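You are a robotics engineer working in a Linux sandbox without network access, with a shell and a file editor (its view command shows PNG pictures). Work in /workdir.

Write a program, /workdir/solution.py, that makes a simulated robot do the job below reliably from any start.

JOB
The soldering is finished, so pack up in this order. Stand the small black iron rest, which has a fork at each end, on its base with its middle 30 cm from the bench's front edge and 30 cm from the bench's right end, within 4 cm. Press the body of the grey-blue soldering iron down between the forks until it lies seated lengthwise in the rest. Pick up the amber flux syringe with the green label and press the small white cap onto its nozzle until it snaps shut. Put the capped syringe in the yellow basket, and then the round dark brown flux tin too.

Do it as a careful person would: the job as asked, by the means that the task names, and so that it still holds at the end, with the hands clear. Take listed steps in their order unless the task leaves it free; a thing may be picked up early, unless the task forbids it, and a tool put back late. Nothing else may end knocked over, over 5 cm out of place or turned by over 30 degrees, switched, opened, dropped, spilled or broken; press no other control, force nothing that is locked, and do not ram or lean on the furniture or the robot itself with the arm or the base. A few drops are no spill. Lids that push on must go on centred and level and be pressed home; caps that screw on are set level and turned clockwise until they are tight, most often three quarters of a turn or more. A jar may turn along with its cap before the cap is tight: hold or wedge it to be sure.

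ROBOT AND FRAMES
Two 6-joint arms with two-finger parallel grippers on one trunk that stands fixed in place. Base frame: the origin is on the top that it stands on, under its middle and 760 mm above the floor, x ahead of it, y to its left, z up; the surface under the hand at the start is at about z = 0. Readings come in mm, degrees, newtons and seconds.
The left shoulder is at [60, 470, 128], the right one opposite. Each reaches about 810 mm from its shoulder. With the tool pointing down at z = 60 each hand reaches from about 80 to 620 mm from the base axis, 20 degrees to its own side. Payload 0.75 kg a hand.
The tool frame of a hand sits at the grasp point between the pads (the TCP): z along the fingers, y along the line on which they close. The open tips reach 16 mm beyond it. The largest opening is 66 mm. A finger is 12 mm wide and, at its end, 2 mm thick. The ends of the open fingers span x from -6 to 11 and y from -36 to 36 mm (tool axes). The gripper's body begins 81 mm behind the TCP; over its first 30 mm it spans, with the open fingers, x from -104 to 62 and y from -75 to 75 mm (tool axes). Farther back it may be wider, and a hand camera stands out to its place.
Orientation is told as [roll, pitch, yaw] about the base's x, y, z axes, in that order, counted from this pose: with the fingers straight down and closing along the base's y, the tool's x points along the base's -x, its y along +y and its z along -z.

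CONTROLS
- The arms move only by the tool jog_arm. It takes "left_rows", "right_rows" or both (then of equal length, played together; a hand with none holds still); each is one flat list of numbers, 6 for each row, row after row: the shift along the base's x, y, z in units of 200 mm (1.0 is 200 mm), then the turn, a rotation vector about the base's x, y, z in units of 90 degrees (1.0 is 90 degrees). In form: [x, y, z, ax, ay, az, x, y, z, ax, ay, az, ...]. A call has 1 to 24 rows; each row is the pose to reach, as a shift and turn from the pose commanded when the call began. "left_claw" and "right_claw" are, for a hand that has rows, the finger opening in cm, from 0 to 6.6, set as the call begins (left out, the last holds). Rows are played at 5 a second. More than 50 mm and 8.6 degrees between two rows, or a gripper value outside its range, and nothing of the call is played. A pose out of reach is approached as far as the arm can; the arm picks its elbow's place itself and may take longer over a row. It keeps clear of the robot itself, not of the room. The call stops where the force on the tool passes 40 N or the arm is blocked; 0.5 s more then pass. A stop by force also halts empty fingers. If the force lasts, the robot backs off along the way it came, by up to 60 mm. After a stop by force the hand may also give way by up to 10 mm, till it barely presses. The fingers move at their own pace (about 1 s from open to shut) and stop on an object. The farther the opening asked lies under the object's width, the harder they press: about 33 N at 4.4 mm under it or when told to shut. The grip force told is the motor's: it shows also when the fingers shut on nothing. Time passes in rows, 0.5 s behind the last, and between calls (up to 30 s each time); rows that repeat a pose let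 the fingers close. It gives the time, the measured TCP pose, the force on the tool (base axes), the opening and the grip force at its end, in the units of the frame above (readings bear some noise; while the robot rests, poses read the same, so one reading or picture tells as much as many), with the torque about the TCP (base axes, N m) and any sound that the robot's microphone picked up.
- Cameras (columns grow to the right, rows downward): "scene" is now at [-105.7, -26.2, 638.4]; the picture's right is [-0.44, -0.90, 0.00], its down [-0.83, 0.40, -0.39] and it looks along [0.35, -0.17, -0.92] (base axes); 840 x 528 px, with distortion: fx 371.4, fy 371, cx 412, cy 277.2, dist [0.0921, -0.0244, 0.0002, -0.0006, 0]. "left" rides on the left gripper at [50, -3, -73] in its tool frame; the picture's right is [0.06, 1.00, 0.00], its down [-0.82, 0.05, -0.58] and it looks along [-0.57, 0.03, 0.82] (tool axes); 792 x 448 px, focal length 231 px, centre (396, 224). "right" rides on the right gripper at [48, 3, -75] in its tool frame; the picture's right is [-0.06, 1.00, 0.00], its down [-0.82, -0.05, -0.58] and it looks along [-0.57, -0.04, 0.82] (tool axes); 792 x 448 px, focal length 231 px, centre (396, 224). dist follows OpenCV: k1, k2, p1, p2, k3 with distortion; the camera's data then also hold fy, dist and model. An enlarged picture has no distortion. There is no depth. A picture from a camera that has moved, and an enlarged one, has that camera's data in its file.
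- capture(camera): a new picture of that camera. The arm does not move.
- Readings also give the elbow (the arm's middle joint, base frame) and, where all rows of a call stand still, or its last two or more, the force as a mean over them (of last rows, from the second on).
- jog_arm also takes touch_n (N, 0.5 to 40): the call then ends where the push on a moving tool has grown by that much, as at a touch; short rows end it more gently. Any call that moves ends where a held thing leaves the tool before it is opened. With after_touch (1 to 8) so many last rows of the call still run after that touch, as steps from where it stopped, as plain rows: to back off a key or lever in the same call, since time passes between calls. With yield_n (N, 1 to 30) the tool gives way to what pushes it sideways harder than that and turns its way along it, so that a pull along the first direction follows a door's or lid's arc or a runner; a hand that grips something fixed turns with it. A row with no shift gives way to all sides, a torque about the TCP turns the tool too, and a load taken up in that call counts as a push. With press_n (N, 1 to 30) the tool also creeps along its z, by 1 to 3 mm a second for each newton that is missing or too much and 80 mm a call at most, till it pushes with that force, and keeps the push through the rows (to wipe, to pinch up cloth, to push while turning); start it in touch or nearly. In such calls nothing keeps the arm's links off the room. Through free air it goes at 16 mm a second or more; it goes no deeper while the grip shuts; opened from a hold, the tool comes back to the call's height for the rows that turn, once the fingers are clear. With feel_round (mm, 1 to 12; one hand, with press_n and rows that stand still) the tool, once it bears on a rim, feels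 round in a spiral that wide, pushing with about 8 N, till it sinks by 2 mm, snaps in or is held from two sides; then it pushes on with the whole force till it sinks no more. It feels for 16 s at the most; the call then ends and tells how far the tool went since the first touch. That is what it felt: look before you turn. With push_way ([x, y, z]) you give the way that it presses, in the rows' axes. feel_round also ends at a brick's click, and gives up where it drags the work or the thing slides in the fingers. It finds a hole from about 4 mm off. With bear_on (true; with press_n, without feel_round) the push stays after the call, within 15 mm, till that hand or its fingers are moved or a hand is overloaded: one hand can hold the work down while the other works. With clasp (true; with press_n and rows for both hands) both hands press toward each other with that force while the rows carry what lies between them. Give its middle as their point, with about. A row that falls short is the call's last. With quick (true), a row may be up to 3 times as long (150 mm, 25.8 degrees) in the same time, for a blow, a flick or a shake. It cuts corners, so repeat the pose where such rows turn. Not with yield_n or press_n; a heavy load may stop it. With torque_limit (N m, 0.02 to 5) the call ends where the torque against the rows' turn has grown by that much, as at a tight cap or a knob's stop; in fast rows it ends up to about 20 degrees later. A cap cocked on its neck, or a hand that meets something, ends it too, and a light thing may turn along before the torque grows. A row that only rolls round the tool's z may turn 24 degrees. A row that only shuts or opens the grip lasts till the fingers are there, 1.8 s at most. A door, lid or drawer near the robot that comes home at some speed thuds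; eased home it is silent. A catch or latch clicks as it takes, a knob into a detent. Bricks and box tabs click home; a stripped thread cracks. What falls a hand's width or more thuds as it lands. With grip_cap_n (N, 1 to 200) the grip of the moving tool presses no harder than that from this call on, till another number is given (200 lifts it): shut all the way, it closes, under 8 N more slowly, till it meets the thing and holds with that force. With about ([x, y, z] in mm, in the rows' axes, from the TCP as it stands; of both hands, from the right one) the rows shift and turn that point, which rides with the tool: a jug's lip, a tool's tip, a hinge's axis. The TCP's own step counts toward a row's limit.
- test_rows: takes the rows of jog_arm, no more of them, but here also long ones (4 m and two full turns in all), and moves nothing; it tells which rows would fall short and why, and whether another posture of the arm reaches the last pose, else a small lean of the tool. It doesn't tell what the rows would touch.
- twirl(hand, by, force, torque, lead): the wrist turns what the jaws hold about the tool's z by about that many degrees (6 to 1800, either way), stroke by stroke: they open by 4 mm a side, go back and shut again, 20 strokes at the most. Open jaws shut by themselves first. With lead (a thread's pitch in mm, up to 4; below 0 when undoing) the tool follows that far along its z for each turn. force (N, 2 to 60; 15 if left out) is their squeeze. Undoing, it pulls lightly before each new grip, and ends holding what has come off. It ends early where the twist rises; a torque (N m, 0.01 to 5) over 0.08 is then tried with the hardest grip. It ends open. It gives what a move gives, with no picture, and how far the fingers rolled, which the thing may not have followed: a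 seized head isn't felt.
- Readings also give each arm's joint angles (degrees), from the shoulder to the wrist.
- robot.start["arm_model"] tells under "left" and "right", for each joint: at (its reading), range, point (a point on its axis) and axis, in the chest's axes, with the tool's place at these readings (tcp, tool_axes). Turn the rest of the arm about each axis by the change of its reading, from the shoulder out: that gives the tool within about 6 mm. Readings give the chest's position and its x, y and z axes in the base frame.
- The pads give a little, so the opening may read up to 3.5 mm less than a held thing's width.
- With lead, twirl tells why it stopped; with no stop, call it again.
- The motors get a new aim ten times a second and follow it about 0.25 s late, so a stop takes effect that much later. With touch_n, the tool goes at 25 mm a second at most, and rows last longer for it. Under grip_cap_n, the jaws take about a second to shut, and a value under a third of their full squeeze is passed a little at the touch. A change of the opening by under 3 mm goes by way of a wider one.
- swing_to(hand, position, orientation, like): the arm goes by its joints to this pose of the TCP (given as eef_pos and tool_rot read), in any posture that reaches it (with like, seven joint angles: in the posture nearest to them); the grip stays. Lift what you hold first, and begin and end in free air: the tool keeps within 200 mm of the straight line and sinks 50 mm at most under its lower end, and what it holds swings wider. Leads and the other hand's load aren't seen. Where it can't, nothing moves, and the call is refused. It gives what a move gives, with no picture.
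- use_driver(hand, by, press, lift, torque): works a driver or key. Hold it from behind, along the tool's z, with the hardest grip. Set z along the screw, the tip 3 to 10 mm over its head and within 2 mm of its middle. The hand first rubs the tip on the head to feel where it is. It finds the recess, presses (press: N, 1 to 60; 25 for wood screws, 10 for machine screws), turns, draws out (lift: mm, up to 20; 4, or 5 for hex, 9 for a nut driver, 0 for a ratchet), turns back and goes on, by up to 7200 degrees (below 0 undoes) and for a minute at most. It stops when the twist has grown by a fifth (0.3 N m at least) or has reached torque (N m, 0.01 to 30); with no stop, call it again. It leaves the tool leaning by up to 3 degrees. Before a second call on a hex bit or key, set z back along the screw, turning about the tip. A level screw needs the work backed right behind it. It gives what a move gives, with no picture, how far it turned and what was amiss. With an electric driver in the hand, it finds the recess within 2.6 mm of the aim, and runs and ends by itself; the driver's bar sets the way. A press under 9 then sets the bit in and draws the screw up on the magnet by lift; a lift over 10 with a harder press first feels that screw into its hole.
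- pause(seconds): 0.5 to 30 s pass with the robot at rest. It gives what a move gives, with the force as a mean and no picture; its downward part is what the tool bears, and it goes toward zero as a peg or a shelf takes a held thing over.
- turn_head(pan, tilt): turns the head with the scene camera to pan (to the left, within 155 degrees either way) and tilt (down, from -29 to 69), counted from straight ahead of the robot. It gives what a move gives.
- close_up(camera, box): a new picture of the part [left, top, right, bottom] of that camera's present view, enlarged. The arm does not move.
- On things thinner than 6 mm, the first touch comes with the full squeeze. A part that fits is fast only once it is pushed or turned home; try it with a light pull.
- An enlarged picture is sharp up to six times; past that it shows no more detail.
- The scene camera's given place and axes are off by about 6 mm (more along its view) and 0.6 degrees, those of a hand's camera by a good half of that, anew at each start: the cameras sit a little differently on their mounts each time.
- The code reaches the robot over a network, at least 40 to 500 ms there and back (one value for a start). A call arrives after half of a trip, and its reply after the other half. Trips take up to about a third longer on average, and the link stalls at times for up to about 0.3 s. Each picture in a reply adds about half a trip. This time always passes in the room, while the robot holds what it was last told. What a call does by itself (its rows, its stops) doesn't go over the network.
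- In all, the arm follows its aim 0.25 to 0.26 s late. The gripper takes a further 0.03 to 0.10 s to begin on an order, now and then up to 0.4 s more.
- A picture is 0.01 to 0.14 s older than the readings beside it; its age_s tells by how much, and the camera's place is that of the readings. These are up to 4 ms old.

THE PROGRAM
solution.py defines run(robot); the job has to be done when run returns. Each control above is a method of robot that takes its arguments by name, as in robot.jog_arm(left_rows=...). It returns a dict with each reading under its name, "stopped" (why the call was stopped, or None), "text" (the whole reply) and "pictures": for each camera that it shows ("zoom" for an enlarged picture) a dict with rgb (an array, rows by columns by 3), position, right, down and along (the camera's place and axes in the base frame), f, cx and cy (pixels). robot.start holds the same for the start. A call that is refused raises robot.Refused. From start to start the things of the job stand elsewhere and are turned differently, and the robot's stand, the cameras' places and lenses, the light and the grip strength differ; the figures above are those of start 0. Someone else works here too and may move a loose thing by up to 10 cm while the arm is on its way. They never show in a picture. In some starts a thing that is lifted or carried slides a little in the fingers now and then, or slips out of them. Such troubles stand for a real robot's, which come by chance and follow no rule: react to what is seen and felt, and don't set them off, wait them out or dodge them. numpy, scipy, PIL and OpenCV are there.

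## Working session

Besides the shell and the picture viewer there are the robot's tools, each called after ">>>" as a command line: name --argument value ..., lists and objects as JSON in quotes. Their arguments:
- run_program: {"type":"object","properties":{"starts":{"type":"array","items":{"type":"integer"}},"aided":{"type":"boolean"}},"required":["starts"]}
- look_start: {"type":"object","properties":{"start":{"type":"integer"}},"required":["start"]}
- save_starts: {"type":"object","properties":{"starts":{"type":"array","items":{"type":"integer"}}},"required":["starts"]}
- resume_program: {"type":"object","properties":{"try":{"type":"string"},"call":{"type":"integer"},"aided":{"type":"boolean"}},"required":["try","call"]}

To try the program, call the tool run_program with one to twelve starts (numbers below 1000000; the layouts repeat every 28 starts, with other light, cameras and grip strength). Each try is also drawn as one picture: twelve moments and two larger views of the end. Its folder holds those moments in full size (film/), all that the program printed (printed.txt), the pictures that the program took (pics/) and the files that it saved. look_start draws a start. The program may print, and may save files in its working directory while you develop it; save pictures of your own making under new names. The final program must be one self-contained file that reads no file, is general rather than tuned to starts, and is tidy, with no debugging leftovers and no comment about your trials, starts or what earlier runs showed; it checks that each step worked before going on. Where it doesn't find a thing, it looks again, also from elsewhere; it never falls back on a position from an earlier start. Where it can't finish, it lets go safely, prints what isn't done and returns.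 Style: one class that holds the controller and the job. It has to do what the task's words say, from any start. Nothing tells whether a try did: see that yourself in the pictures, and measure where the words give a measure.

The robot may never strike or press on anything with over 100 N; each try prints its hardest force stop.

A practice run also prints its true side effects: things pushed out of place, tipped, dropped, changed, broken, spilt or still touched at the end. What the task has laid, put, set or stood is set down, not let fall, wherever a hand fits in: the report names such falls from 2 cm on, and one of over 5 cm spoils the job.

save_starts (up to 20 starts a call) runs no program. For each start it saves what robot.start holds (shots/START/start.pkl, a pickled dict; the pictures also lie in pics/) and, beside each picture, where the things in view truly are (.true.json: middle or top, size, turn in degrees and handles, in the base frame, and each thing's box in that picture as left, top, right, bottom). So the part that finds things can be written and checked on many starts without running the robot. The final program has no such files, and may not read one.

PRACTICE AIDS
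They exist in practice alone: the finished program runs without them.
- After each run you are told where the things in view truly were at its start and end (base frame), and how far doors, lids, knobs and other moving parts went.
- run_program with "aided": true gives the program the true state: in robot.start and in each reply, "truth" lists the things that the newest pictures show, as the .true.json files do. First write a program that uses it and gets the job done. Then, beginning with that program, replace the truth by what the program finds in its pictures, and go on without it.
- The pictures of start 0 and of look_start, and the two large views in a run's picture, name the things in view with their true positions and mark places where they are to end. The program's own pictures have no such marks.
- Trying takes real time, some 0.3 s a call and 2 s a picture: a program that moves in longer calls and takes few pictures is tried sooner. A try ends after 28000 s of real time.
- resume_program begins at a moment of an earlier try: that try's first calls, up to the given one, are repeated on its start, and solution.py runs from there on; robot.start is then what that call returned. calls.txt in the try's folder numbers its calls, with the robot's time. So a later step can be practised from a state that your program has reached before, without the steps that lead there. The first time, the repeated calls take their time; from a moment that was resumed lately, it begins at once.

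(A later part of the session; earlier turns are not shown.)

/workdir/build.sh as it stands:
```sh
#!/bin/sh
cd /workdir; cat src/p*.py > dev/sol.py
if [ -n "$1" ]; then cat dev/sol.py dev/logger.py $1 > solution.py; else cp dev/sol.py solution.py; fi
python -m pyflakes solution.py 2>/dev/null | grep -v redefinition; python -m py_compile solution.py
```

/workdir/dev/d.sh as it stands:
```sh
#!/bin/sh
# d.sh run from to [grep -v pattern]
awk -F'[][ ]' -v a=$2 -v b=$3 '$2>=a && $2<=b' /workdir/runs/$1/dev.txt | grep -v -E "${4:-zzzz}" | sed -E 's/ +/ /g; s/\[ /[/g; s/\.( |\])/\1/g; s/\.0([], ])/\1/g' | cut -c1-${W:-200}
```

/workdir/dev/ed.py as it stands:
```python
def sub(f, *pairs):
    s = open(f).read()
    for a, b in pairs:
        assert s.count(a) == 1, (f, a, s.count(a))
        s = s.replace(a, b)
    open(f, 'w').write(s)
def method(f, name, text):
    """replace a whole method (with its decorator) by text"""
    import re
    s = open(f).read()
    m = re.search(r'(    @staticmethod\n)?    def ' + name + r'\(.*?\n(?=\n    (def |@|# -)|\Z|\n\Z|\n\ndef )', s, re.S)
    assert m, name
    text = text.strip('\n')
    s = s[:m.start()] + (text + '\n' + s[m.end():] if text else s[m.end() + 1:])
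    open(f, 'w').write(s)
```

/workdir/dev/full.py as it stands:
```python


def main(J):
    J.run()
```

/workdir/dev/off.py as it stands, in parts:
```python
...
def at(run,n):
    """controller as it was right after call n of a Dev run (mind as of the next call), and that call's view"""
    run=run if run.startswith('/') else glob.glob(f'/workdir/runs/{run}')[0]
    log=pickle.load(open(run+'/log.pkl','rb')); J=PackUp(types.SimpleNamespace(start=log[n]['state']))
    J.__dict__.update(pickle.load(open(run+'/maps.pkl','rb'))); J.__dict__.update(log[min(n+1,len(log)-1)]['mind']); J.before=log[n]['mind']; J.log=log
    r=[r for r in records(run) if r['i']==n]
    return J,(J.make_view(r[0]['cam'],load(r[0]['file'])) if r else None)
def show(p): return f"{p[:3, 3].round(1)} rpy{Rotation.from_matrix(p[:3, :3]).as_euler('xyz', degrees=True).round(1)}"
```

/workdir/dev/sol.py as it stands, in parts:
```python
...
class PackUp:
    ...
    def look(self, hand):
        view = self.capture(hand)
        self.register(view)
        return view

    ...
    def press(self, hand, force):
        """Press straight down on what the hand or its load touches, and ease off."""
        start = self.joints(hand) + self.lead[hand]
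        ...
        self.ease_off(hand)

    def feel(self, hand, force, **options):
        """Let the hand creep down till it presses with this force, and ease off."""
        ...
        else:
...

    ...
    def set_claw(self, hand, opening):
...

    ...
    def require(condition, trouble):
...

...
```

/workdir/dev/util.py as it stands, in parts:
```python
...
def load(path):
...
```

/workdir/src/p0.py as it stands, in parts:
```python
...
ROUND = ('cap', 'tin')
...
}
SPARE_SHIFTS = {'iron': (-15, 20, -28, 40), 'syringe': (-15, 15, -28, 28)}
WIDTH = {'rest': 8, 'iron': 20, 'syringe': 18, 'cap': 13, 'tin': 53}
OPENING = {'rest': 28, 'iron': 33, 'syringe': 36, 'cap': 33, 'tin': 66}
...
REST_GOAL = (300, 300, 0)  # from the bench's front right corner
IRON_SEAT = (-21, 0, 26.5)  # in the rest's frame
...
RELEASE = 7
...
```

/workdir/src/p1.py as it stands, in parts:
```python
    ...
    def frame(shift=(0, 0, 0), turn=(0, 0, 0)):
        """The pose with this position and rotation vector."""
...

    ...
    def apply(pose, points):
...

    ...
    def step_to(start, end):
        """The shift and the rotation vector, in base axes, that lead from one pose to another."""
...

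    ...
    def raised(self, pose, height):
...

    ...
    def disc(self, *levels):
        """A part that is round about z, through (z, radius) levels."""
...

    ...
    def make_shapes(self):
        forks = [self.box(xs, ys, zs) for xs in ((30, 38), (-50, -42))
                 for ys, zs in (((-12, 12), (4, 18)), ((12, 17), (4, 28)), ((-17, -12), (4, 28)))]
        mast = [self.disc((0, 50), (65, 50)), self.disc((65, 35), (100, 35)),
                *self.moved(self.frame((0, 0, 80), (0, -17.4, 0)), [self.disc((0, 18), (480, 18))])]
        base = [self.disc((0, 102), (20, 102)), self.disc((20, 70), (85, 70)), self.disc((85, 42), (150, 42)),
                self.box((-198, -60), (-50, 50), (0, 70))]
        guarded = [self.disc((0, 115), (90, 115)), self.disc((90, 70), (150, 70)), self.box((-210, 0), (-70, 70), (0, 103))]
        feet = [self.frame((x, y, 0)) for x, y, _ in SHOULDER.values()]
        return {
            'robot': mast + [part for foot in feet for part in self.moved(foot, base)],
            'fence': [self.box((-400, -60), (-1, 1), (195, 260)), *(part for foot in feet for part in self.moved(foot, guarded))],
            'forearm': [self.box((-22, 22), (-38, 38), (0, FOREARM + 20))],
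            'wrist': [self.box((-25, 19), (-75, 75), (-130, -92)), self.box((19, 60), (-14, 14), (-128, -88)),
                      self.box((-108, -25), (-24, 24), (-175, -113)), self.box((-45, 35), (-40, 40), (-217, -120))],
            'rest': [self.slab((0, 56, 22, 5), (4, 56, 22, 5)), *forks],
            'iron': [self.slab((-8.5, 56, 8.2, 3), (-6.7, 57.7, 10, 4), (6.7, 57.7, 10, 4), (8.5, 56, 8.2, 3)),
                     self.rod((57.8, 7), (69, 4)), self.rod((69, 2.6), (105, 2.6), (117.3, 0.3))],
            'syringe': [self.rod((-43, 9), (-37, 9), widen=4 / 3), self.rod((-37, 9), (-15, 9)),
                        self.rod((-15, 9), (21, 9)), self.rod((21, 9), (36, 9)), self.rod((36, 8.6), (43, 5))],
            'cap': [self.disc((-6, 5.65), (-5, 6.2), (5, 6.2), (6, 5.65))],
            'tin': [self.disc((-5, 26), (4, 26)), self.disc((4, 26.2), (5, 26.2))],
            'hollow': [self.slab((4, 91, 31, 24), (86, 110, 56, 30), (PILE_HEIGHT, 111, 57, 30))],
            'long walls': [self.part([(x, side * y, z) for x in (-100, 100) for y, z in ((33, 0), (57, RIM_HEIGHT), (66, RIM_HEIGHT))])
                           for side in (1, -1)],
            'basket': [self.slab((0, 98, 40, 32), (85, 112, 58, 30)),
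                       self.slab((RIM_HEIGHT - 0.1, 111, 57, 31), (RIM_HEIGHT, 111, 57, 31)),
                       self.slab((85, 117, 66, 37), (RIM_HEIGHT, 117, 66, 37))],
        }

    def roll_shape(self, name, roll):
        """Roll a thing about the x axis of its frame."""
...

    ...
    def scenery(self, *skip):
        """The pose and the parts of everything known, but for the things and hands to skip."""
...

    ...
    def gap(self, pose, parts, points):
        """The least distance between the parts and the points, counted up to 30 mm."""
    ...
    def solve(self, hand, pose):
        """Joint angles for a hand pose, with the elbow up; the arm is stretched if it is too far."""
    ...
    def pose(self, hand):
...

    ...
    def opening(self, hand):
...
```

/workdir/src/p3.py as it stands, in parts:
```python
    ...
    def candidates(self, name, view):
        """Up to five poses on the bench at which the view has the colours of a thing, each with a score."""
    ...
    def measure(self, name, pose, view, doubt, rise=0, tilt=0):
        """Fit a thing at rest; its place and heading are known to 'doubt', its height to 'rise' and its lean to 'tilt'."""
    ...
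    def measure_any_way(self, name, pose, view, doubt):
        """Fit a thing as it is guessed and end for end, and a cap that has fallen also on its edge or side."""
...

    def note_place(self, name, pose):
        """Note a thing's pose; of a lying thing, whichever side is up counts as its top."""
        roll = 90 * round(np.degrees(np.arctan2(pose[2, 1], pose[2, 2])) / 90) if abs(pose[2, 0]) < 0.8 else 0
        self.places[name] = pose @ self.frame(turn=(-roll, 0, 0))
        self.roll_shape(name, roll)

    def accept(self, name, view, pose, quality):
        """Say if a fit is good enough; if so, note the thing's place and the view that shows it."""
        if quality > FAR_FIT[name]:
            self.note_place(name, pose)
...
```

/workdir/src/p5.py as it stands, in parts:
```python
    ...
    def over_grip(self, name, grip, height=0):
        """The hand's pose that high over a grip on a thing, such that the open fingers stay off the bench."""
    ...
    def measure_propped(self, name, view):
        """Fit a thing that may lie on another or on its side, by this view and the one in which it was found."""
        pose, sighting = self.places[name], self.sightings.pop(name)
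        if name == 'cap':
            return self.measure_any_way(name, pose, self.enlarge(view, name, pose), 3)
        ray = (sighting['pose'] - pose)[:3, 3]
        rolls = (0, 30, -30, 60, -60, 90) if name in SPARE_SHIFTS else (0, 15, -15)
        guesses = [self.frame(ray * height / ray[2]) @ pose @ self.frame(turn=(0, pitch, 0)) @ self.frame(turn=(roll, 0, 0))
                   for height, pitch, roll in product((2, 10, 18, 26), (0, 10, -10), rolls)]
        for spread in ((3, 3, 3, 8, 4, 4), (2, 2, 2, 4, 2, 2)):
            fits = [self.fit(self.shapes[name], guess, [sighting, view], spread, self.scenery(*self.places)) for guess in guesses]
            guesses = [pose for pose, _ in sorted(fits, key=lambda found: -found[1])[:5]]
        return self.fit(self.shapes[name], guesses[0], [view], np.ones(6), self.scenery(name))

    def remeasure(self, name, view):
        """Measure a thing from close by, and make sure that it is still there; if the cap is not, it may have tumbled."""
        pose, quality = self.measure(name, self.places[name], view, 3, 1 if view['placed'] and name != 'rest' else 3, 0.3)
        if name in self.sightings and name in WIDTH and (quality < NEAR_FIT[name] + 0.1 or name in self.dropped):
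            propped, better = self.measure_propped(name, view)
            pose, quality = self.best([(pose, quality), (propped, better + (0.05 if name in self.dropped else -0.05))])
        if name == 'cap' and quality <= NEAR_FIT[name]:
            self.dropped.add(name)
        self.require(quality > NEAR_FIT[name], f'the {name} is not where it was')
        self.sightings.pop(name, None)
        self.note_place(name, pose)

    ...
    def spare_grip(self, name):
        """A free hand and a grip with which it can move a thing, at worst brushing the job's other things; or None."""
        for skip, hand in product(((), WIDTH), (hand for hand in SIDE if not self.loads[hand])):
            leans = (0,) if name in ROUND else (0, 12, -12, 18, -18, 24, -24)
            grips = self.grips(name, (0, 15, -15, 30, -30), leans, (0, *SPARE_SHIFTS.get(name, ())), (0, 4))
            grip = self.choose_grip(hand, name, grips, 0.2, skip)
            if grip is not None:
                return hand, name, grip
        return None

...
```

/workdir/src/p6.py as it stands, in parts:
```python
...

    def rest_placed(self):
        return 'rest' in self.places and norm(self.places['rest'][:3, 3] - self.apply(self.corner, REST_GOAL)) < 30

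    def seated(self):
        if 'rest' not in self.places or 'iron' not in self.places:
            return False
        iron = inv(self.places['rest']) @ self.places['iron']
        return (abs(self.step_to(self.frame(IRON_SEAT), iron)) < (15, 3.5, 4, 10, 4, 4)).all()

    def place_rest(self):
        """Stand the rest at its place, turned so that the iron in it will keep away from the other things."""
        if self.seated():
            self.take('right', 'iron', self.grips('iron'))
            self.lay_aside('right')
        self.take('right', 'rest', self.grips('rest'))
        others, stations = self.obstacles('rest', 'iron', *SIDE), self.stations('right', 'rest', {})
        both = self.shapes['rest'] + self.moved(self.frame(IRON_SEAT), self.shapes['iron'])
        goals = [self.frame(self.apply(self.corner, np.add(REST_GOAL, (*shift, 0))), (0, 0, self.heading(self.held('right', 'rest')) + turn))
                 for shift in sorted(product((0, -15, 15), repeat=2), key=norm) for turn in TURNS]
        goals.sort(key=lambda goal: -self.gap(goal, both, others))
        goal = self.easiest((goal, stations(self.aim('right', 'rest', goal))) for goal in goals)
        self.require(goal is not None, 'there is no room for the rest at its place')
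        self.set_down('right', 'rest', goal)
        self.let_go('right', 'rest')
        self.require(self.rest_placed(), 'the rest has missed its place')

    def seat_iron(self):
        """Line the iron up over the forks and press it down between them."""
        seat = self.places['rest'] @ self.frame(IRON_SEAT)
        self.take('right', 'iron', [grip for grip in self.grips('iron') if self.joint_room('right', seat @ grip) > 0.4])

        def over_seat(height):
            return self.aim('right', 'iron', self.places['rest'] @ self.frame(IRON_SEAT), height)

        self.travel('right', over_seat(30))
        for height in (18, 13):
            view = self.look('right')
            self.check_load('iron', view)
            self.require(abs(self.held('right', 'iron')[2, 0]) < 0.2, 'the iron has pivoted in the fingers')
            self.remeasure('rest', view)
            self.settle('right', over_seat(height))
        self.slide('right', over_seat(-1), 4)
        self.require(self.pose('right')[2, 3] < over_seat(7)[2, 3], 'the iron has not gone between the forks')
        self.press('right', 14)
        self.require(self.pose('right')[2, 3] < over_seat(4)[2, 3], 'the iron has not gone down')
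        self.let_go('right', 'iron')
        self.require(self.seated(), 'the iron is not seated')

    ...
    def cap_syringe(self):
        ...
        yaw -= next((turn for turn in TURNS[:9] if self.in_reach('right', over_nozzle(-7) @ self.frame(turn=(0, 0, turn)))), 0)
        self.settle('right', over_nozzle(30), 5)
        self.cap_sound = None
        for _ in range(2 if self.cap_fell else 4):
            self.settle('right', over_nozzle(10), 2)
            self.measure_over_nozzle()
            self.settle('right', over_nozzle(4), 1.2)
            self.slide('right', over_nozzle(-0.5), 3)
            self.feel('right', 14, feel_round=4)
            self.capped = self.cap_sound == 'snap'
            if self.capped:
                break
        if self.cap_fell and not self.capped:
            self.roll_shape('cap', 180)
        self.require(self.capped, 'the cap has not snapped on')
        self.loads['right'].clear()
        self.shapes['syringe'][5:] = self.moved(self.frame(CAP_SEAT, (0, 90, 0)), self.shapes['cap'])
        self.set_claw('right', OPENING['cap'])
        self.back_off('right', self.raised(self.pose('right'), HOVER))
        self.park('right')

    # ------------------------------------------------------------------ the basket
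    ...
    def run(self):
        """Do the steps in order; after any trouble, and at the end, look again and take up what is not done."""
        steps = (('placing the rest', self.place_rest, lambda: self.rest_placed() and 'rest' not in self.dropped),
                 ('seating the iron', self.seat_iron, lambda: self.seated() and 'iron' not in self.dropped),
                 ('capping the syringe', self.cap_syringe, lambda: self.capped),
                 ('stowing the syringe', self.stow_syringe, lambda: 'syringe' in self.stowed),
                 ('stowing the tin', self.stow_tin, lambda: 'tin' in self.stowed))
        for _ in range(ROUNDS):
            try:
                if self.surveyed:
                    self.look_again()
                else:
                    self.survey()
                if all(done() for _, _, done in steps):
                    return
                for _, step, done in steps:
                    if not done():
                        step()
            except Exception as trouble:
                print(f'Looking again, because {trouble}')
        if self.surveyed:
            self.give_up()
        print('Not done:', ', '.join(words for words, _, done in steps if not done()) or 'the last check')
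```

```bash
cd /workdir && for a in "98 129 137" "100 250 257" "105 101 108" "105 144 150" "105 211 218" "98 484 489" "98 346 352" "107 348 354" "100 397 403"; do set -- $a; echo "== $1"; W=170 dev/d.sh 031_start$1 $2 $3 'TEXT'; done
```

```text
== 98
[129 t267] fit place syringe q (0.79,) at [122 -215 8] moved [0 -0.1 -0.1 -0.1 -0 -0 ]
[130 t271] slide left [1.6 -0.5 -23.8] left [-1.3 -0.4 1.1 -0.1 0.3 0.1] F [-0.5, 0.1, 4.6] 
[131 t273] slide left [-1.3 -0.4 1.1] left [-0.9 0.7 0.8 0.1 0.3 0.2] F [0, 18.2, -2] 
[132 t275] slide left [-0.9 0.7 0.8] left [0.4 -1.3 -0.8 -0.1 -0.1 -0.2] F [0.7, -22.2, -3.4] 
[134 t279] claw left 0 -> 15.6 33.5 at [118.1 -192.5 5.2]
[135 t282] TROUBLE the left arm was stopped in row 8 (left hand): the held thing left the tool; the commanded pose is now the measured one
[136 t284] slide right [3 3.6 1.2] left [-0.8 0.7 -0.7 -0 0.4 0.1] F [-7.6, -7.8, -0.3] 
[137 t285] claw left 25 -> 24.9 0 at [117.9 -192.2 30.1]
== 100
[250 t539] fit place syringe q (0.83,) at [165 -143 8] moved [0 -0 0 -0 -0 0]
[251 t542] slide left [0.8 -1.6 -21.9] left [-1.2 -0.8 1 -0.1 0.1 -0.4] F [-0.5, -3.4, 5.7] 
[252 t544] slide left [-1.2 -0.8 1 ] left [0.2 0.5 1 0 -0.2 -0 ] F [1.1, -16.1, -1.1] 
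[253 t546] slide left [0.2 0.5 1 ] left [-0.3 -1.8 0.4 -0.5 0.1 -0.3] F [1.2, 1.4, -6] 
[254 t548] slide left [-0.3 -1.8 0.4] left [-0.4 -0.9 -0.7 -0.3 0.1 -0.2] F [0.1, 2.4, -4.8] 
[255 t550] claw left 0 -> 15.6 31.2 at [145.5 -132.6 5.1]
[256 t553] TROUBLE the left arm was stopped in row 8 (left hand): the held thing left the tool; the commanded pose is now the measured one
[257 t555] claw left 25 -> 24.9 0.2 at [145.2 -134.7 28.8]
== 105
[101 t172] fit place syringe q (0.84,) at [120 -166 8] moved [0.2 -0.5 -0.5 -0.1 -0 -0.2]
[102 t175] slide left [-1.5 -0.5 -22 ] left [1 1.1 0.4 -0.2 0.1 0 ] F [1.7, -1.5, 4.9] 
[103 t175] fit place syringe q (0.84,) at [120 -166 8] moved [0.1 -0.4 -0.2 -0.1 -0 -0.1]
[104 t178] slide left [1.2 1 -22 ] left [2.2 -0.3 -0.5 0.1 -0 0.3] F [0.3, -4.6, 6] 
[105 t180] slide left [2.2 -0.3 -0.5] left [-0.4 -0.8 0.8 -0.4 -0.1 0.2] F [-3.1, 18.4, 1.3] 
[106 t181] claw left 0 -> 16 20.8 at [118 -144.3 3.4]
[107 t184] TROUBLE the left arm was stopped in row 8 (left hand): the held thing left the tool; the commanded pose is now the measured one
[108 t186] slide right [3.4 1.5 1.8] left [0.1 -0.2 -0.8 0.2 0.2 -0 ] F [-9.4, -5.8, -2.8] 
== 105
[144 t255] fit place syringe q (0.63,) at [121 -168 6] moved [-0.9 -0.9 -3.6 1.7 0.4 1.4]
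[145 t258] slide right [-0.6 -0.9 -25.5] left [0 -0.1 1.1 0.3 -0.2 -0.1] F [1.3, 3.2, 4.7] 
[146 t258] fit place syringe q (0.65,) at [121 -168 6] moved [-0.3 -0 -0.2 0 -0 -0 ]
[147 t261] slide right [-0.4 0.1 -21 ] left [0.7 0 -0.7 -0.3 0.3 0.1] F [1.4, 2.3, 6.7] 
[148 t262] claw right 0 -> 14.5 20.7 at [117 -169.1 10.6]
[149 t264] TROUBLE the right arm was stopped in row 4 (right hand): the held thing left the tool; the commanded pose is now the measured one
[150 t265] claw right 25 -> 25 0.1 at [118 -167.2 21.2]
== 105
[211 t376] slide left [0.1 -0.3 1.2] left [0.5 -0.6 1.7 -0.1 -0.2 0.1] F [1.8, -10.6, -2.4] 
[212 t378] slide left [0.5 -0.6 1.7] left [0.6 -0.6 -0.8 -0.1 -0.1 0 ] F [0.4, 0, -8.2] 
[213 t379] claw left 0 -> 16.4 20.7 at [115 -150.8 5.7]
[214 t382] slide left [0 0 22] left [-0.2 -1.2 0.8 -0.2 0 -0.1] F [-0.2, 0.2, -9.1] 
[215 t382] fit load syringe q (18, 0.7, 0.71, 0.66) at [119 -173 30] moved [0.2 -1.3 0.9 -0 -0.6 -0 ]
[217 t392] TROUBLE the left arm was stopped in row 9 (left hand): the held thing left the tool; the commanded pose is now the measured one
[218 t394] slide right [2 0.7 1.4] left [0.6 0.9 0.5 0.2 -0 -0.2] F [-5.5, -5, -4.7] 
== 98
[484 t1114] fit place syringe90 q (0.72,) at [89 -143 8] moved [-0 0.1 0.1 0.3 -0.1 -0.4]
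[485 t1118] slide right [0.2 0.7 -21.6] left [0.3 0 -1.3 -0.2 0.1 -0.2] F [0.8, 2.7, 7.1] 
[486 t1120] slide right [0.3 0 -1.3] left [-0 0.6 0.8 0.1 -0.2 -0.1] F [-6.4, -11.4, 5.9] 
[487 t1122] claw right 0 -> 14.7 33.2 at [87.1 -141.8 10 ]
[488 t1124] TROUBLE the right arm was stopped in row 4 (right hand): the held thing left the tool; the commanded pose is now the measured one
[489 t1126] claw right 25 -> 24.9 0 at [87 -140.6 20.1]
== 98
[346 t778] slide left [0.2 0.2 1.5] left [-1.5 0 -1 0.1 0.6 0.3] F [-0.2, 3.7, -6.7] 
[347 t780] claw left 0 -> 15.6 33.6 at [103.8 -126.5 6.3]
[348 t783] slide left [0 0 22] left [-1.6 -0 1.1 0.2 0.6 0 ] F [0.5, -1.6, -8.4] 
[349 t783] fit load syringe90 q (18, 0.73, 0.73, 0.61) at [93 -144 30] moved [1.4 0 0.5 0.1 -0.4 -0.2]
[350 t783] TROUBLE there is no room for the syringe in the basket
[351 t799] TROUBLE the load of the left hand has slipped
[352 t801] claw left 25 -> 24.9 0.1 at [101.1 -125.6 51.2]
== 107
[348 t752] slide left [2.2 -1.3 -22.9] left [-0.7 0.7 -0.5 -0 0.1 -0.1] F [-0.7, -4.9, 5.2] 
[349 t752] fit place syringe q (0.77,) at [139 -145 9] moved [-0 0 0 -0 -0 0]
[350 t756] slide left [-1.2 0.5 -22.2] left [-0.9 -1.1 1.3 -0.1 -0 0 ] F [0.3, -1.8, 4.2] 
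[351 t758] slide left [-0.9 -1.1 1.3] left [0.1 -1 0.1 -0.3 -0.2 -0.4] F [1.5, 10, 2.3] 
[352 t759] claw left 0 -> 15.6 32.6 at [122 -130 4.7]
[353 t762] TROUBLE the load of the left hand has slipped
[354 t763] claw left 25 -> 25 0 at [121.5 -130.6 29.8]
== 100
[397 t872] slide left [-0.7 -1.4 -22.8] left [-0 0.1 -1.7 0.1 0 -0.2] F [0.8, -3.8, 4.9] 
[398 t872] fit place syringe90 q (0.79,) at [89 -171 8] moved [0 -0 0.2 0 -0 0.1]
[399 t875] slide left [0.2 0.3 -23.6] left [1.7 -0.6 1.4 0 -0.2 0.2] F [-0.2, -4.7, 7.9] 
[400 t877] slide left [1.7 -0.6 1.4] left [-0.9 0.3 -0.1 -0.2 -0.1 0.3] F [0.5, 19.8, 0.3] 
[401 t879] claw left 0 -> 15.6 30.5 at [83.8 -151 4 ]
[402 t882] TROUBLE the load of the left hand has slipped
[403 t884] claw left 25 -> 24.9 0.1 at [82.4 -152.5 29.1]
```

```bash
cd /workdir && W=190 dev/d.sh 031_start101 140 176 'TEXT|confirm'; W=170 dev/d.sh 031_start101 545 588 'TEXT|confirm True'
```

```text
[142 t348] travel left [-64.2 -223.9 88.1] rpy[178.9 -60.2 -134.1] q [89 51 54 63 45 99] left [0.2 1.3 -6 0.5 0.1 -0 ]
[143 t348] fit load syringe q (18, 0.69, 0.71, 0.57) at [-61 -222 70] moved [0.8 -0.4 -2 0.3 -0.1 -0.8]
[144 t352] slide left [0.8 2 -19 ] left [-0.2 -0 0.4 0 -0 -0.2] F [1.6, 0.4, 4.9] 
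[145 t355] slide left [-0.2 -0 -8.6] left [0.1 -1.3 0.6 -0.1 -0 0.1] F [-0.7, 6.8, 5] 
[150 t373] travel right [-59.2 -219.4 116.8] rpy[-180 0 -135.5] q [115 -12 122 0 70 70] left [-0.7 -0.6 1.5 1.8 0.6 -0.2]
[152 t376] slide right [0 -0.5 -17.8] left [0.3 0.6 -0.6 0.2 0 0.3] F [0.3, 4.1, 6.7] 
[156 t376] fit over nozzle syringe q (0.71,) at [-58 -217 43] moved [1.4 1.3 1.7 -0.1 0.1 0 ]
[156 t376] fit over nozzle cap q (0.77, 0.78, 0.79) at [-60 -220 101] moved [0.8 -0.8 0.7 0 0 0 ]
[157 t382] slide right [1.6 3.5 -5.7] left [2.5 0.9 -1.4 -0.2 -0.1 0.2] F [-0.6, 0.6, 5.9] 
[158 t384] slide right [2.5 0.9 -1.4] left [0 -0.1 1.2 -0.1 -0.2 0.1] F [-1.7, 1, 6.7] 
[159 t386] slide right [0 -0.1 1.2] left [-0.7 0.2 0.8 0.2 0.1 -0.2] F [3.3, -7.4, -4.2] 
[160 t388] slide right [-0.5 0.3 -3.6] left [-0.2 -0.3 -1.3 -0.3 0.1 -0.2] F [-0.6, 1.9, 12.5] 
[162 t392] claw right 33 -> 33.3 0 at [-59 -216.1 88.3]
[163 t395] slide right [0 0 45] left [1.1 -0.6 -0.1 0.1 -0.2 -0.2] F [0.4, 0.3, -8.6] 
[166 t405] travel right [230 -360 178.2] rpy[-180 0 -147] q [33 -29 124 0 85 -0] left [-0.3 -1.9 0.5 0 -0.2 0.1]
[166 t405] TROUBLE there is no room for the syringe in the basket
[167 t416] slide right [-0.3 -1.9 0.5] left [0.1 0.6 -0.9 -0.3 0.2 0.1] F [8.7, 6.7, 3.1] 
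[168 t419] slide left [0.8 -2.8 21.9] left [0.7 -1.3 -1.4 0 -0 0.6] F [-0.2, -9.1, -5.9] 
[168 t419] TROUBLE the left hand has no clear way
[172 t463] travel left [-108.4 81.2 26.1] rpy[-179.2 29.6 -179.4] q [125 31 86 -24 81 133] left [1 -1.3 0.3 0.2 -0.3 0.1]
[173 t463] fit load syringe q (18, 0.73, 0.73, 0.57) at [-86 83 31] moved [-1 0.3 -1.9 0.4 0.6 0.5]
[174 t468] slide left [0.7 -3.1 -11.4] left [-0.7 1 -0.1 -0.1 0 -0 ] F [9, 12.8, 1] 
[175 t470] slide left [-0.7 1 -9.1] left [-0.2 -0.1 -1.6 -0 -0.1 -0.3] F [-1.7, -2.3, 4.5] 
[545 t1315] slide left [1.5 0.3 -22.8] left [-1.9 -1.5 -0.2 0.2 0.5 0 ] F [-2.3, -2.7, 6] 
[546 t1315] fit place syringe q (0.8,) at [-86 80 9] moved [0 0 0 -0 -0 -0]
[547 t1319] slide left [-1.7 -1.5 -22.4] left [0.1 0.5 0.7 -0 -0.1 0.3] F [0.3, 1.7, 5] 
[548 t1320] claw left 0 -> 15.8 31.2 at [-107.6 83.9 2.2]
[549 t1323] TROUBLE the left arm was stopped in row 8 (left hand): the held thing left the tool; the commanded pose is now the measured one
[550 t1325] claw left 25 -> 25.1 0 at [-108.7 82.4 24.7]
[551 t1328] slide left [0.6 1.3 24.3] left [2.1 2.6 -4.8 0.4 -0.5 -0.1] F [0, -1.6, -7.5] 
[555 t1341] travel left [230 360 178.2] rpy[180 0 147] q [33 -29 124 -0 85 -0] left [0.8 -0 0.1 0.1 0.1 0.1]
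[557 t1341] fit spot True basket q (4, 0.54, 0.54, 0.54) at [175 19 0]
[559 t1341] fit spot True syringe q (4, 0.78, 0.78, 0.61) at [-88 78 9]
[566 t1354] claw left 36 -> 36 0.1 at [228.5 360.8 178.3]
[570 t1369] travel left [-102.5 80.3 70.5] rpy[180 0 -8.9] q [113 17 95 -0 68 -76] left [-0.3 0.1 -0.1 -0.2 -0.1 0.1]
[571 t1369] fit place syringe90 q (79, 0.72, 0.75, 0.75) at [-88 78 7] moved [-0.4 -0.1 -1.6 30.8 -5.4 0 ]
[575 t1397] travel left [230 360 178.2] rpy[180 0 147] q [33 -29 124 -0 85 -0] left [-1.7 -0.9 -0.2 0 -0.4 -0 ]
[576 t1398] claw right 36 -> 36.3 0.1 at [227.5 -362.1 178.6]
[580 t1445] travel right [-72.8 78.3 61 ] rpy[-129.8 -13.3 -17 ] q [118 30 93 -66 45 -6] left [0.5 -0.8 2.3 0.2 -0.7 0.4]
[581 t1445] register right True [7 2.6 0.9 -0.4 -0.4 -0.4]
[581 t1445] fit place syringe90 q (0.68,) at [-88 78 8] moved [-0.1 0.5 0.6 0 0.1 -0.2]
[582 t1448] slide right [-6.6 -3 -21.6] left [0.3 1.6 -0.4 0.1 -0.1 -0.1] F [-1.8, 2.3, 5.1] 
[583 t1448] fit place syringe90 q (0.73,) at [-88 79 8] moved [0 0.5 -0.4 0 0.1 0.4]
[584 t1452] slide right [0.4 1.8 -22.3] left [0.1 -0.6 -0.5 0.1 0.1 0 ] F [0.1, -4.9, 7] 
[585 t1454] claw right 0 -> 0 22.7 at [-72.9 79.9 15.4]
[586 t1456] claw right 36 -> 35.3 0 at [-72.8 81.1 16 ]
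[586 t1456] TROUBLE the right hand missed its grip
[587 t1459] slide right [-0.1 -2.9 45 ] left [-0.5 -0.8 1.5 -0.4 -0.3 0.3] F [1.3, -1.7, -8.2] 
[588 t1461] slide left [-1.7 -1.9 -1.2] left [-0.1 -0.9 0.6 0 -0 0.2] F [1.2, 1.1, 3.9] 
```

```bash
cd /workdir && W=170 dev/d.sh 031_start105 109 146 'TEXT|slide'; echo;  W=170 dev/d.sh 031_start98 461 484 'TEXT|slide'
```

```text
[109 t187] claw left 25 -> 25 0 at [118.2 -145.7 25.4]
[113 t199] travel left [230 360 178.2] rpy[180 0 147] q [33 -29 124 -0 85 -0] left [0.8 1.3 -1.9 0 -0.5 0.4]
[116 t206] travel right [139.1 -292.7 26.7] rpy[180 -0.1 105 ] q [65 -19 148 0 51 140] left [-0.4 -0.1 0.1 0.3 0 0 ]
[117 t206] fit load cap q (0.81,) at [140 -295 28] moved [-0.4 0.1 -1.3 0 -0 0 ]
[122 t216] claw right 33 -> 32.5 0 at [140 -294.1 3.9]
[124 t218] fit place cap q (0.81,) at [139 -294 6] moved [-1.3 2.2 1.2 -0 0 0 ]
[125 t224] travel right [230 -360 178.2] rpy[-180 0 -147] q [33 -29 124 0 85 -0] left [-0.9 -1.5 -0.1 0.6 -2 0.1]
[127 t224] fit spot True basket q (4, 0.6, 0.6, 0.6) at [273 121 0]
[129 t224] fit spot True syringe q (4, 0.83, 0.83, 0.7) at [122 -167 9]
[131 t224] fit confirm True iron q (0.77,) at [226 -248 24] moved [1.4 -2.4 -0 -0 -0 -0.3]
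[133 t224] fit confirm True rest q (0.86,) at [237 -224 0] moved [0.4 -0.9 -0 -0 0 -0 ]
[135 t224] fit confirm True tin q (0.84,) at [37 106 5] moved [-0 -0 0 0 0 0]
[137 t224] fit confirm True cap q (0.85,) at [139 -294 6] moved [0.2 -0 -0 0 0 0 ]
[138 t231] claw right 36 -> 35.7 0.1 at [231.9 -358.7 179.9]
[139 t235] travel right [121.9 -166.7 70.5] rpy[180 0 -81] q [79 -2 121 0 62 -20] left [-0.1 -0.6 0.5 -0.3 -0.1 -0.1]
[140 t235] fit place syringe q (79, 0.66, 0.68, 0.68) at [122 -167 10] moved [0.3 -0.7 0.6 -9.1 29.1 -1.8]
[141 t247] claw right 36 -> 35.7 0 at [121.6 -163.8 70.8]
[143 t255] travel right [119.5 -168.1 55.8] rpy[-149.8 4.6 98.5] q [63 12 112 22 79 137] left [-0 -0.1 -1.9 1 -0.2 -0.4]
[144 t255] fit place syringe q (0.63,) at [121 -168 6] moved [-0.9 -0.9 -3.6 1.7 0.4 1.4]
[146 t258] fit place syringe q (0.65,) at [121 -168 6] moved [-0.3 -0 -0.2 0 -0 -0 ]

[461 t1057] claw left 25 -> 24.9 0.1 at [97.7 -123.2 26.6]
[465 t1070] travel left [230 360 178.2] rpy[180 0 147] q [33 -29 124 -0 85 -0] left [0.7 -2.2 0.6 -0.4 -0.4 -0.1]
[467 t1070] fit spot True basket q (4, 0.67, 0.67, 0.67) at [275 72 0]
[469 t1070] fit spot True syringe90 q (4, 0.8, 0.8, 0.65) at [89 -143 9]
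[471 t1070] fit confirm True iron q (0.75,) at [259 -268 25] moved [0.2 0.1 0 -0 0 0 ]
[473 t1070] fit confirm True rest q (0.8,) at [241 -272 -0] moved [0 0 0 0 -0 -0]
[475 t1070] fit confirm True tin q (0.82,) at [102 40 5] moved [-0 -0 0 0 0 0]
[476 t1082] claw right 36 -> 36.3 0.1 at [228.8 -359.3 179.1]
[477 t1087] travel right [88.6 -142.9 70.5] rpy[-180 0 -113] q [85 1 117 0 62 18] left [0.5 0.6 1.3 -0.1 0.1 0 ]
[478 t1087] fit place syringe90 q (79, 0.69, 0.71, 0.71) at [89 -143 8] moved [0.3 -0.5 -0.8 10.8 29.7 -0.5]
[479 t1101] claw right 36 -> 36.3 0 at [88 -142.4 69.8]
[481 t1111] travel right [86.2 -142.4 56 ] rpy[-148.4 1.7 67 ] q [65 3 124 37 61 158] left [-0.6 -0.1 -0 1.1 -0.5 -0.6]
[482 t1111] fit place syringe90 q (0.73,) at [89 -143 8] moved [-0.2 0.1 -0.2 1.6 -0.7 -0.1]
[484 t1114] fit place syringe90 q (0.72,) at [89 -143 8] moved [-0 0.1 0.1 0.3 -0.1 -0.4]
```

```bash
cd /workdir && cp -r src old/src_i && cat > dev/x.py <<'EOF'
from ed import *
sub('src/p0.py',("""SPARE_SHIFTS = {'iron': (-15, 20, -28, 40), 'syringe': (-15, 15, -28, 28)}
""","""# Further choices for a thing that lies awkwardly: of sideways lean, of shift along the thing, and of lift.
SPARE_GRIPS = {
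    'rest': ((0, 12, -12, 18, -18, 24, -24), (0,), (0, 4)),
    'iron': ((0, 12, -12, 18, -18, 24, -24), (0, -15, 20, -28, 40, -60), (0, 4)),
    'syringe': ((0, 12, -12), (0, -15, 15, -28, 28), (0, 2)),
    'cap': ((0,), (0,), (0, 4)),
    'tin': ((0,), (0,), (0, 4)),
}
"""))
sub('src/p1.py',("base = [self.disc((0, 102), (20, 102)), self.disc((20, 70), (85, 70))","base = [self.disc((0, 102), (5, 102)), self.disc((5, 70), (85, 70))"))
method('src/p3.py','note_place','''
    def note_place(self, name, pose):
        """Note a thing's pose; of a lying thing, whichever side is up counts as its top."""
        roll = np.degrees(np.arctan2(pose[2, 1], pose[2, 2])) if abs(pose[2, 0]) < 0.8 else 0
        side = 1 if name == 'syringe' else 90
        roll = side * round(roll / side)
        self.places[name] = pose @ self.frame(turn=(-roll, 0, 0))
        self.roll_shape(name, roll)
''')
sub('src/p5.py',("rolls = (0, 30, -30, 60, -60, 90) if name in SPARE_SHIFTS else (0, 15, -15)",
 "rolls = {'iron': (0, 30, -30, 60, -60, 90), 'syringe': (0, 90)}.get(name, (0, 15, -15))"),
("""            leans = (0,) if name in ROUND else (0, 12, -12, 18, -18, 24, -24)
            grips = self.grips(name, (0, 15, -15, 30, -30), leans, (0, *SPARE_SHIFTS.get(name, ())), (0, 4))
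""",""),
("""        for skip, hand in product(((), WIDTH),""","""        grips = self.grips(name, (0, 15, -15, 30, -30), *SPARE_GRIPS[name])
        for skip, hand in product(((), WIDTH),"""))
method('src/p6.py','rest_placed','''
    def rest_placed(self):
        if 'rest' not in self.places.keys() - self.dropped:
            return False
        return norm(self.places['rest'][:3, 3] - self.apply(self.corner, REST_GOAL)) < 30
''')
method('src/p6.py','seated','''
    def seated(self):
        if not {'rest', 'iron'} <= self.places.keys() - self.dropped:
            return False
        iron = inv(self.places['rest']) @ self.places['iron']
        return (abs(self.step_to(self.frame(IRON_SEAT), iron)) < (15, 3.5, 4, 10, 4, 4)).all()

    def cocked(self):
        """Say if the iron looks rolled onto an edge between the forks, rather than level."""
        view = self.look('right')
        guesses = [self.raised(self.places['iron'], abs(roll) / 10) @ self.frame(turn=(roll, 0, 0)) for roll in (0, 27, -27)]
        level, *rolled = (self.measure('iron', guess, view, 3, 1)[1] for guess in guesses)
        return max(rolled) > level
''')
sub('src/p6.py',("over_seat(7)[2, 3]","over_seat(3)[2, 3]"),("over_seat(4)[2, 3]","over_seat(2.5)[2, 3]"),
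("""        self.require(self.seated(), 'the iron is not seated')""","""        if self.cocked():
            self.dropped.add('iron')
        self.require(self.seated(), 'the iron is not seated')"""),
("lambda: self.rest_placed() and 'rest' not in self.dropped","self.rest_placed"),("lambda: self.seated() and 'iron' not in self.dropped","self.seated"),
("""            self.feel('right', 14, feel_round=4)
""","""            if self.cap_sound == 'snap':
                self.press('right', 4)
            else:
                self.feel('right', 14, feel_round=4)
"""),
("""        self.set_claw('right', OPENING['cap'])
        self.back_off""","""        self.set_claw('right', OPENING['cap'])
        if self.opening('right') < OPENING['cap'] - RELEASE:  # caught between the left hand's fingers
            self.set_claw('right', WIDTH['cap'] + 1)
        self.back_off"""))
EOF
python dev/x.py && ./build.sh && cat > dev/t86.py <<'EOF'
from off import *
J,v=at('031_start102',71)
J.places.update({k:p for k,p in J.log[89]['mind']['places'].items()})
fits=[(*J.measure_any_way('iron', pose, v, 4), score) for pose, score in J.candidates('iron', v) if all(J.gap(place, parts, pose[None, :3, 3]) > 2 for place, parts in J.scenery('iron'))]
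print([(show(p),q,s) for p,q,s in fits])
J.places['iron']=fits[0][0]
t=time.time(); s=J.spare_grip('iron'); print(s and (s[0],show(s[2]),show(J.over_grip('iron',s[2])),J.solve('right',J.over_grip('iron',s[2]))),time.time()-t)
EOF
python dev/t86.py; ls shots | tr '\n' ' '; python - <<'EOF'
import json,glob
for s in range(28):
    f=glob.glob(f'/workdir/shots/{s}/pics/*scene*.true.json')
    if not f: continue
    d=json.load(open(f[0])); d=d if isinstance(d,list) else d.get('things',d)
    T={t['name']:t for t in d}
    print(s,[(k[:14],[round(x) for x in T[k]['centre'][:2]],round(T[k].get('yaw',T[k].get('turn',0)))) for k in ('soldering iron rest','cordless soldering iron','burnt flux tin','flux syringe') if k in T])
EOF
```

```text
[('[  91.7 -375.2    8.5] rpy[   0.     0.  -155.6]', 0.8578841090202332, np.float32(0.7585604))]
('right', '[-51.    0.   -5.5] rpy[156.  30. 180.]', '[ 138.1 -354.2    9.5] rpy[156.   30.   24.4]', array([  61.26,    5.26,  137.43,   -3.04,   74.94, -147.84])) 4.108690023422241
0 1 10 11 12 13 14 15 16 17 18 19 2 20 21 22 23 24 25 26 27 28 29 3 30 31 32 33 34 35 36 37 38 39 4 5 6 7 8 9 0 [('soldering iron', [365, -118], 167), ('cordless solde', [32, -224], 97), ('burnt flux tin', [115, 11], -12), ('flux syringe', [121, -166], -81)]
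1 [('soldering iron', [346, -103], -140), ('cordless solde', [81, -290], -41), ('burnt flux tin', [188, -50], 168), ('flux syringe', [121, -166], -81)]
2 [('soldering iron', [300, -201], 133), ('cordless solde', [62, -323], 166), ('burnt flux tin', [4, -117], 170), ('flux syringe', [121, -216], -81)]
3 [('soldering iron', [317, -145], -31), ('cordless solde', [26, -193], 94), ('burnt flux tin', [113, -42], -107), ('flux syringe', [121, -166], -81)]
4 [('soldering iron', [315, -252], -57), ('cordless solde', [62, -297], -87), ('burnt flux tin', [34, 91], 162), ('flux syringe', [121, -166], -81)]
5 [('soldering iron', [230, -236], 88), ('cordless solde', [-85, -354], 14), ('burnt flux tin', [-93, -105], 144), ('flux syringe', [21, -266], -81)]
6 [('soldering iron', [365, -101], -138), ('cordless solde', [110, -303], -90), ('burnt flux tin', [146, -30], -56), ('flux syringe', [121, -166], -81)]
7 [('soldering iron', [346, -171], 83), ('cordless solde', [-8, -247], -106), ('burnt flux tin', [52, -96], 156), ('flux syringe', [121, -166], -81)]
8 [('soldering iron', [296, -154], 5), ('cordless solde', [81, -313], -18), ('burnt flux tin', [130, -64], 16), ('flux syringe', [121, -216], -81)]
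9 [('soldering iron', [291, -154], -70), ('cordless solde', [50, -263], 108), ('burnt flux tin', [93, 63], 83), ('flux syringe', [121, -166], -81)]
10 [('soldering iron', [350, -171], 70), ('cordless solde', [-7, -208], 103), ('burnt flux tin', [125, 84], 52), ('flux syringe', [121, -166], -81)]
11 [('soldering iron', [207, -134], -77), ('cordless solde', [-69, -308], -62), ('flux syringe', [21, -166], -81)]
12 [('soldering iron', [356, -120], 156), ('cordless solde', [30, -203], 109), ('burnt flux tin', [227, -50], -172), ('flux syringe', [121, -166], -81)]
13 [('soldering iron', [346, -102], 15), ('cordless solde', [21, -273], -47), ('burnt flux tin', [56, 81], -177), ('flux syringe', [121, -166], -81)]
14 [('soldering iron', [343, -214], -179), ('cordless solde', [80, -343], -172), ('burnt flux tin', [100, 39], -4), ('flux syringe', [121, -216], -81)]
15 [('soldering iron', [361, -247], -77), ('cordless solde', [33, -293], -86), ('burnt flux tin', [115, -45], 68), ('flux syringe', [121, -216], -81)]
16 [('soldering iron', [379, -169], -104), ('cordless solde', [31, -301], -76), ('burnt flux tin', [115, -62], -54), ('flux syringe', [121, -216], -81)]
17 [('soldering iron', [262, -200], 33), ('cordless solde', [-82, -306], 77), ('burnt flux tin', [-90, -126], -91), ('flux syringe', [21, -266], -81)]
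18 [('soldering iron', [352, -129], 148), ('cordless solde', [22, -292], -167), ('burnt flux tin', [116, 50], -77), ('flux syringe', [121, -166], -81)]
19 [('soldering iron', [302, -125], 67), ('cordless solde', [110, -303], -90), ('burnt flux tin', [2, -105], 147), ('flux syringe', [121, -166], -81)]
20 [('soldering iron', [260, -164], 89), ('cordless solde', [-29, -330], 162), ('burnt flux tin', [-46, -128], 50), ('flux syringe', [71, -216], -81)]
21 [('soldering iron', [317, -93], 64), ('cordless solde', [0, -248], -122), ('burnt flux tin', [37, 106], -52), ('flux syringe', [121, -166], -81)]
22 [('soldering iron', [359, -136], 21), ('cordless solde', [5, -213], 118), ('burnt flux tin', [96, 23], -73), ('flux syringe', [121, -166], -81)]
23 [('soldering iron', [307, -160], 115), ('cordless solde', [66, -293], 0), ('burnt flux tin', [18, -113], -63), ('flux syringe', [121, -216], -81)]
24 [('soldering iron', [317, -252], -52), ('cordless solde', [-4, -288], 88), ('burnt flux tin', [88, -126], -166), ('flux syringe', [121, -216], -81)]
25 [('soldering iron', [321, -150], 33), ('cordless solde', [58, -254], 180), ('burnt flux tin', [121, 60], 36), ('flux syringe', [121, -166], -81)]
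26 [('soldering iron', [251, -124], -89), ('cordless solde', [16, -226], 95), ('burnt flux tin', [-64, -93], -68), ('flux syringe', [71, -216], -81)]
27 [('soldering iron', [311, -137], -74), ('cordless solde', [24, -286], -85), ('burnt flux tin', [147, -69], -67), ('flux syringe', [121, -166], -81)]
```

```bash
cd /workdir && ./build.sh dev/full.py
```

```text
(no output)
```

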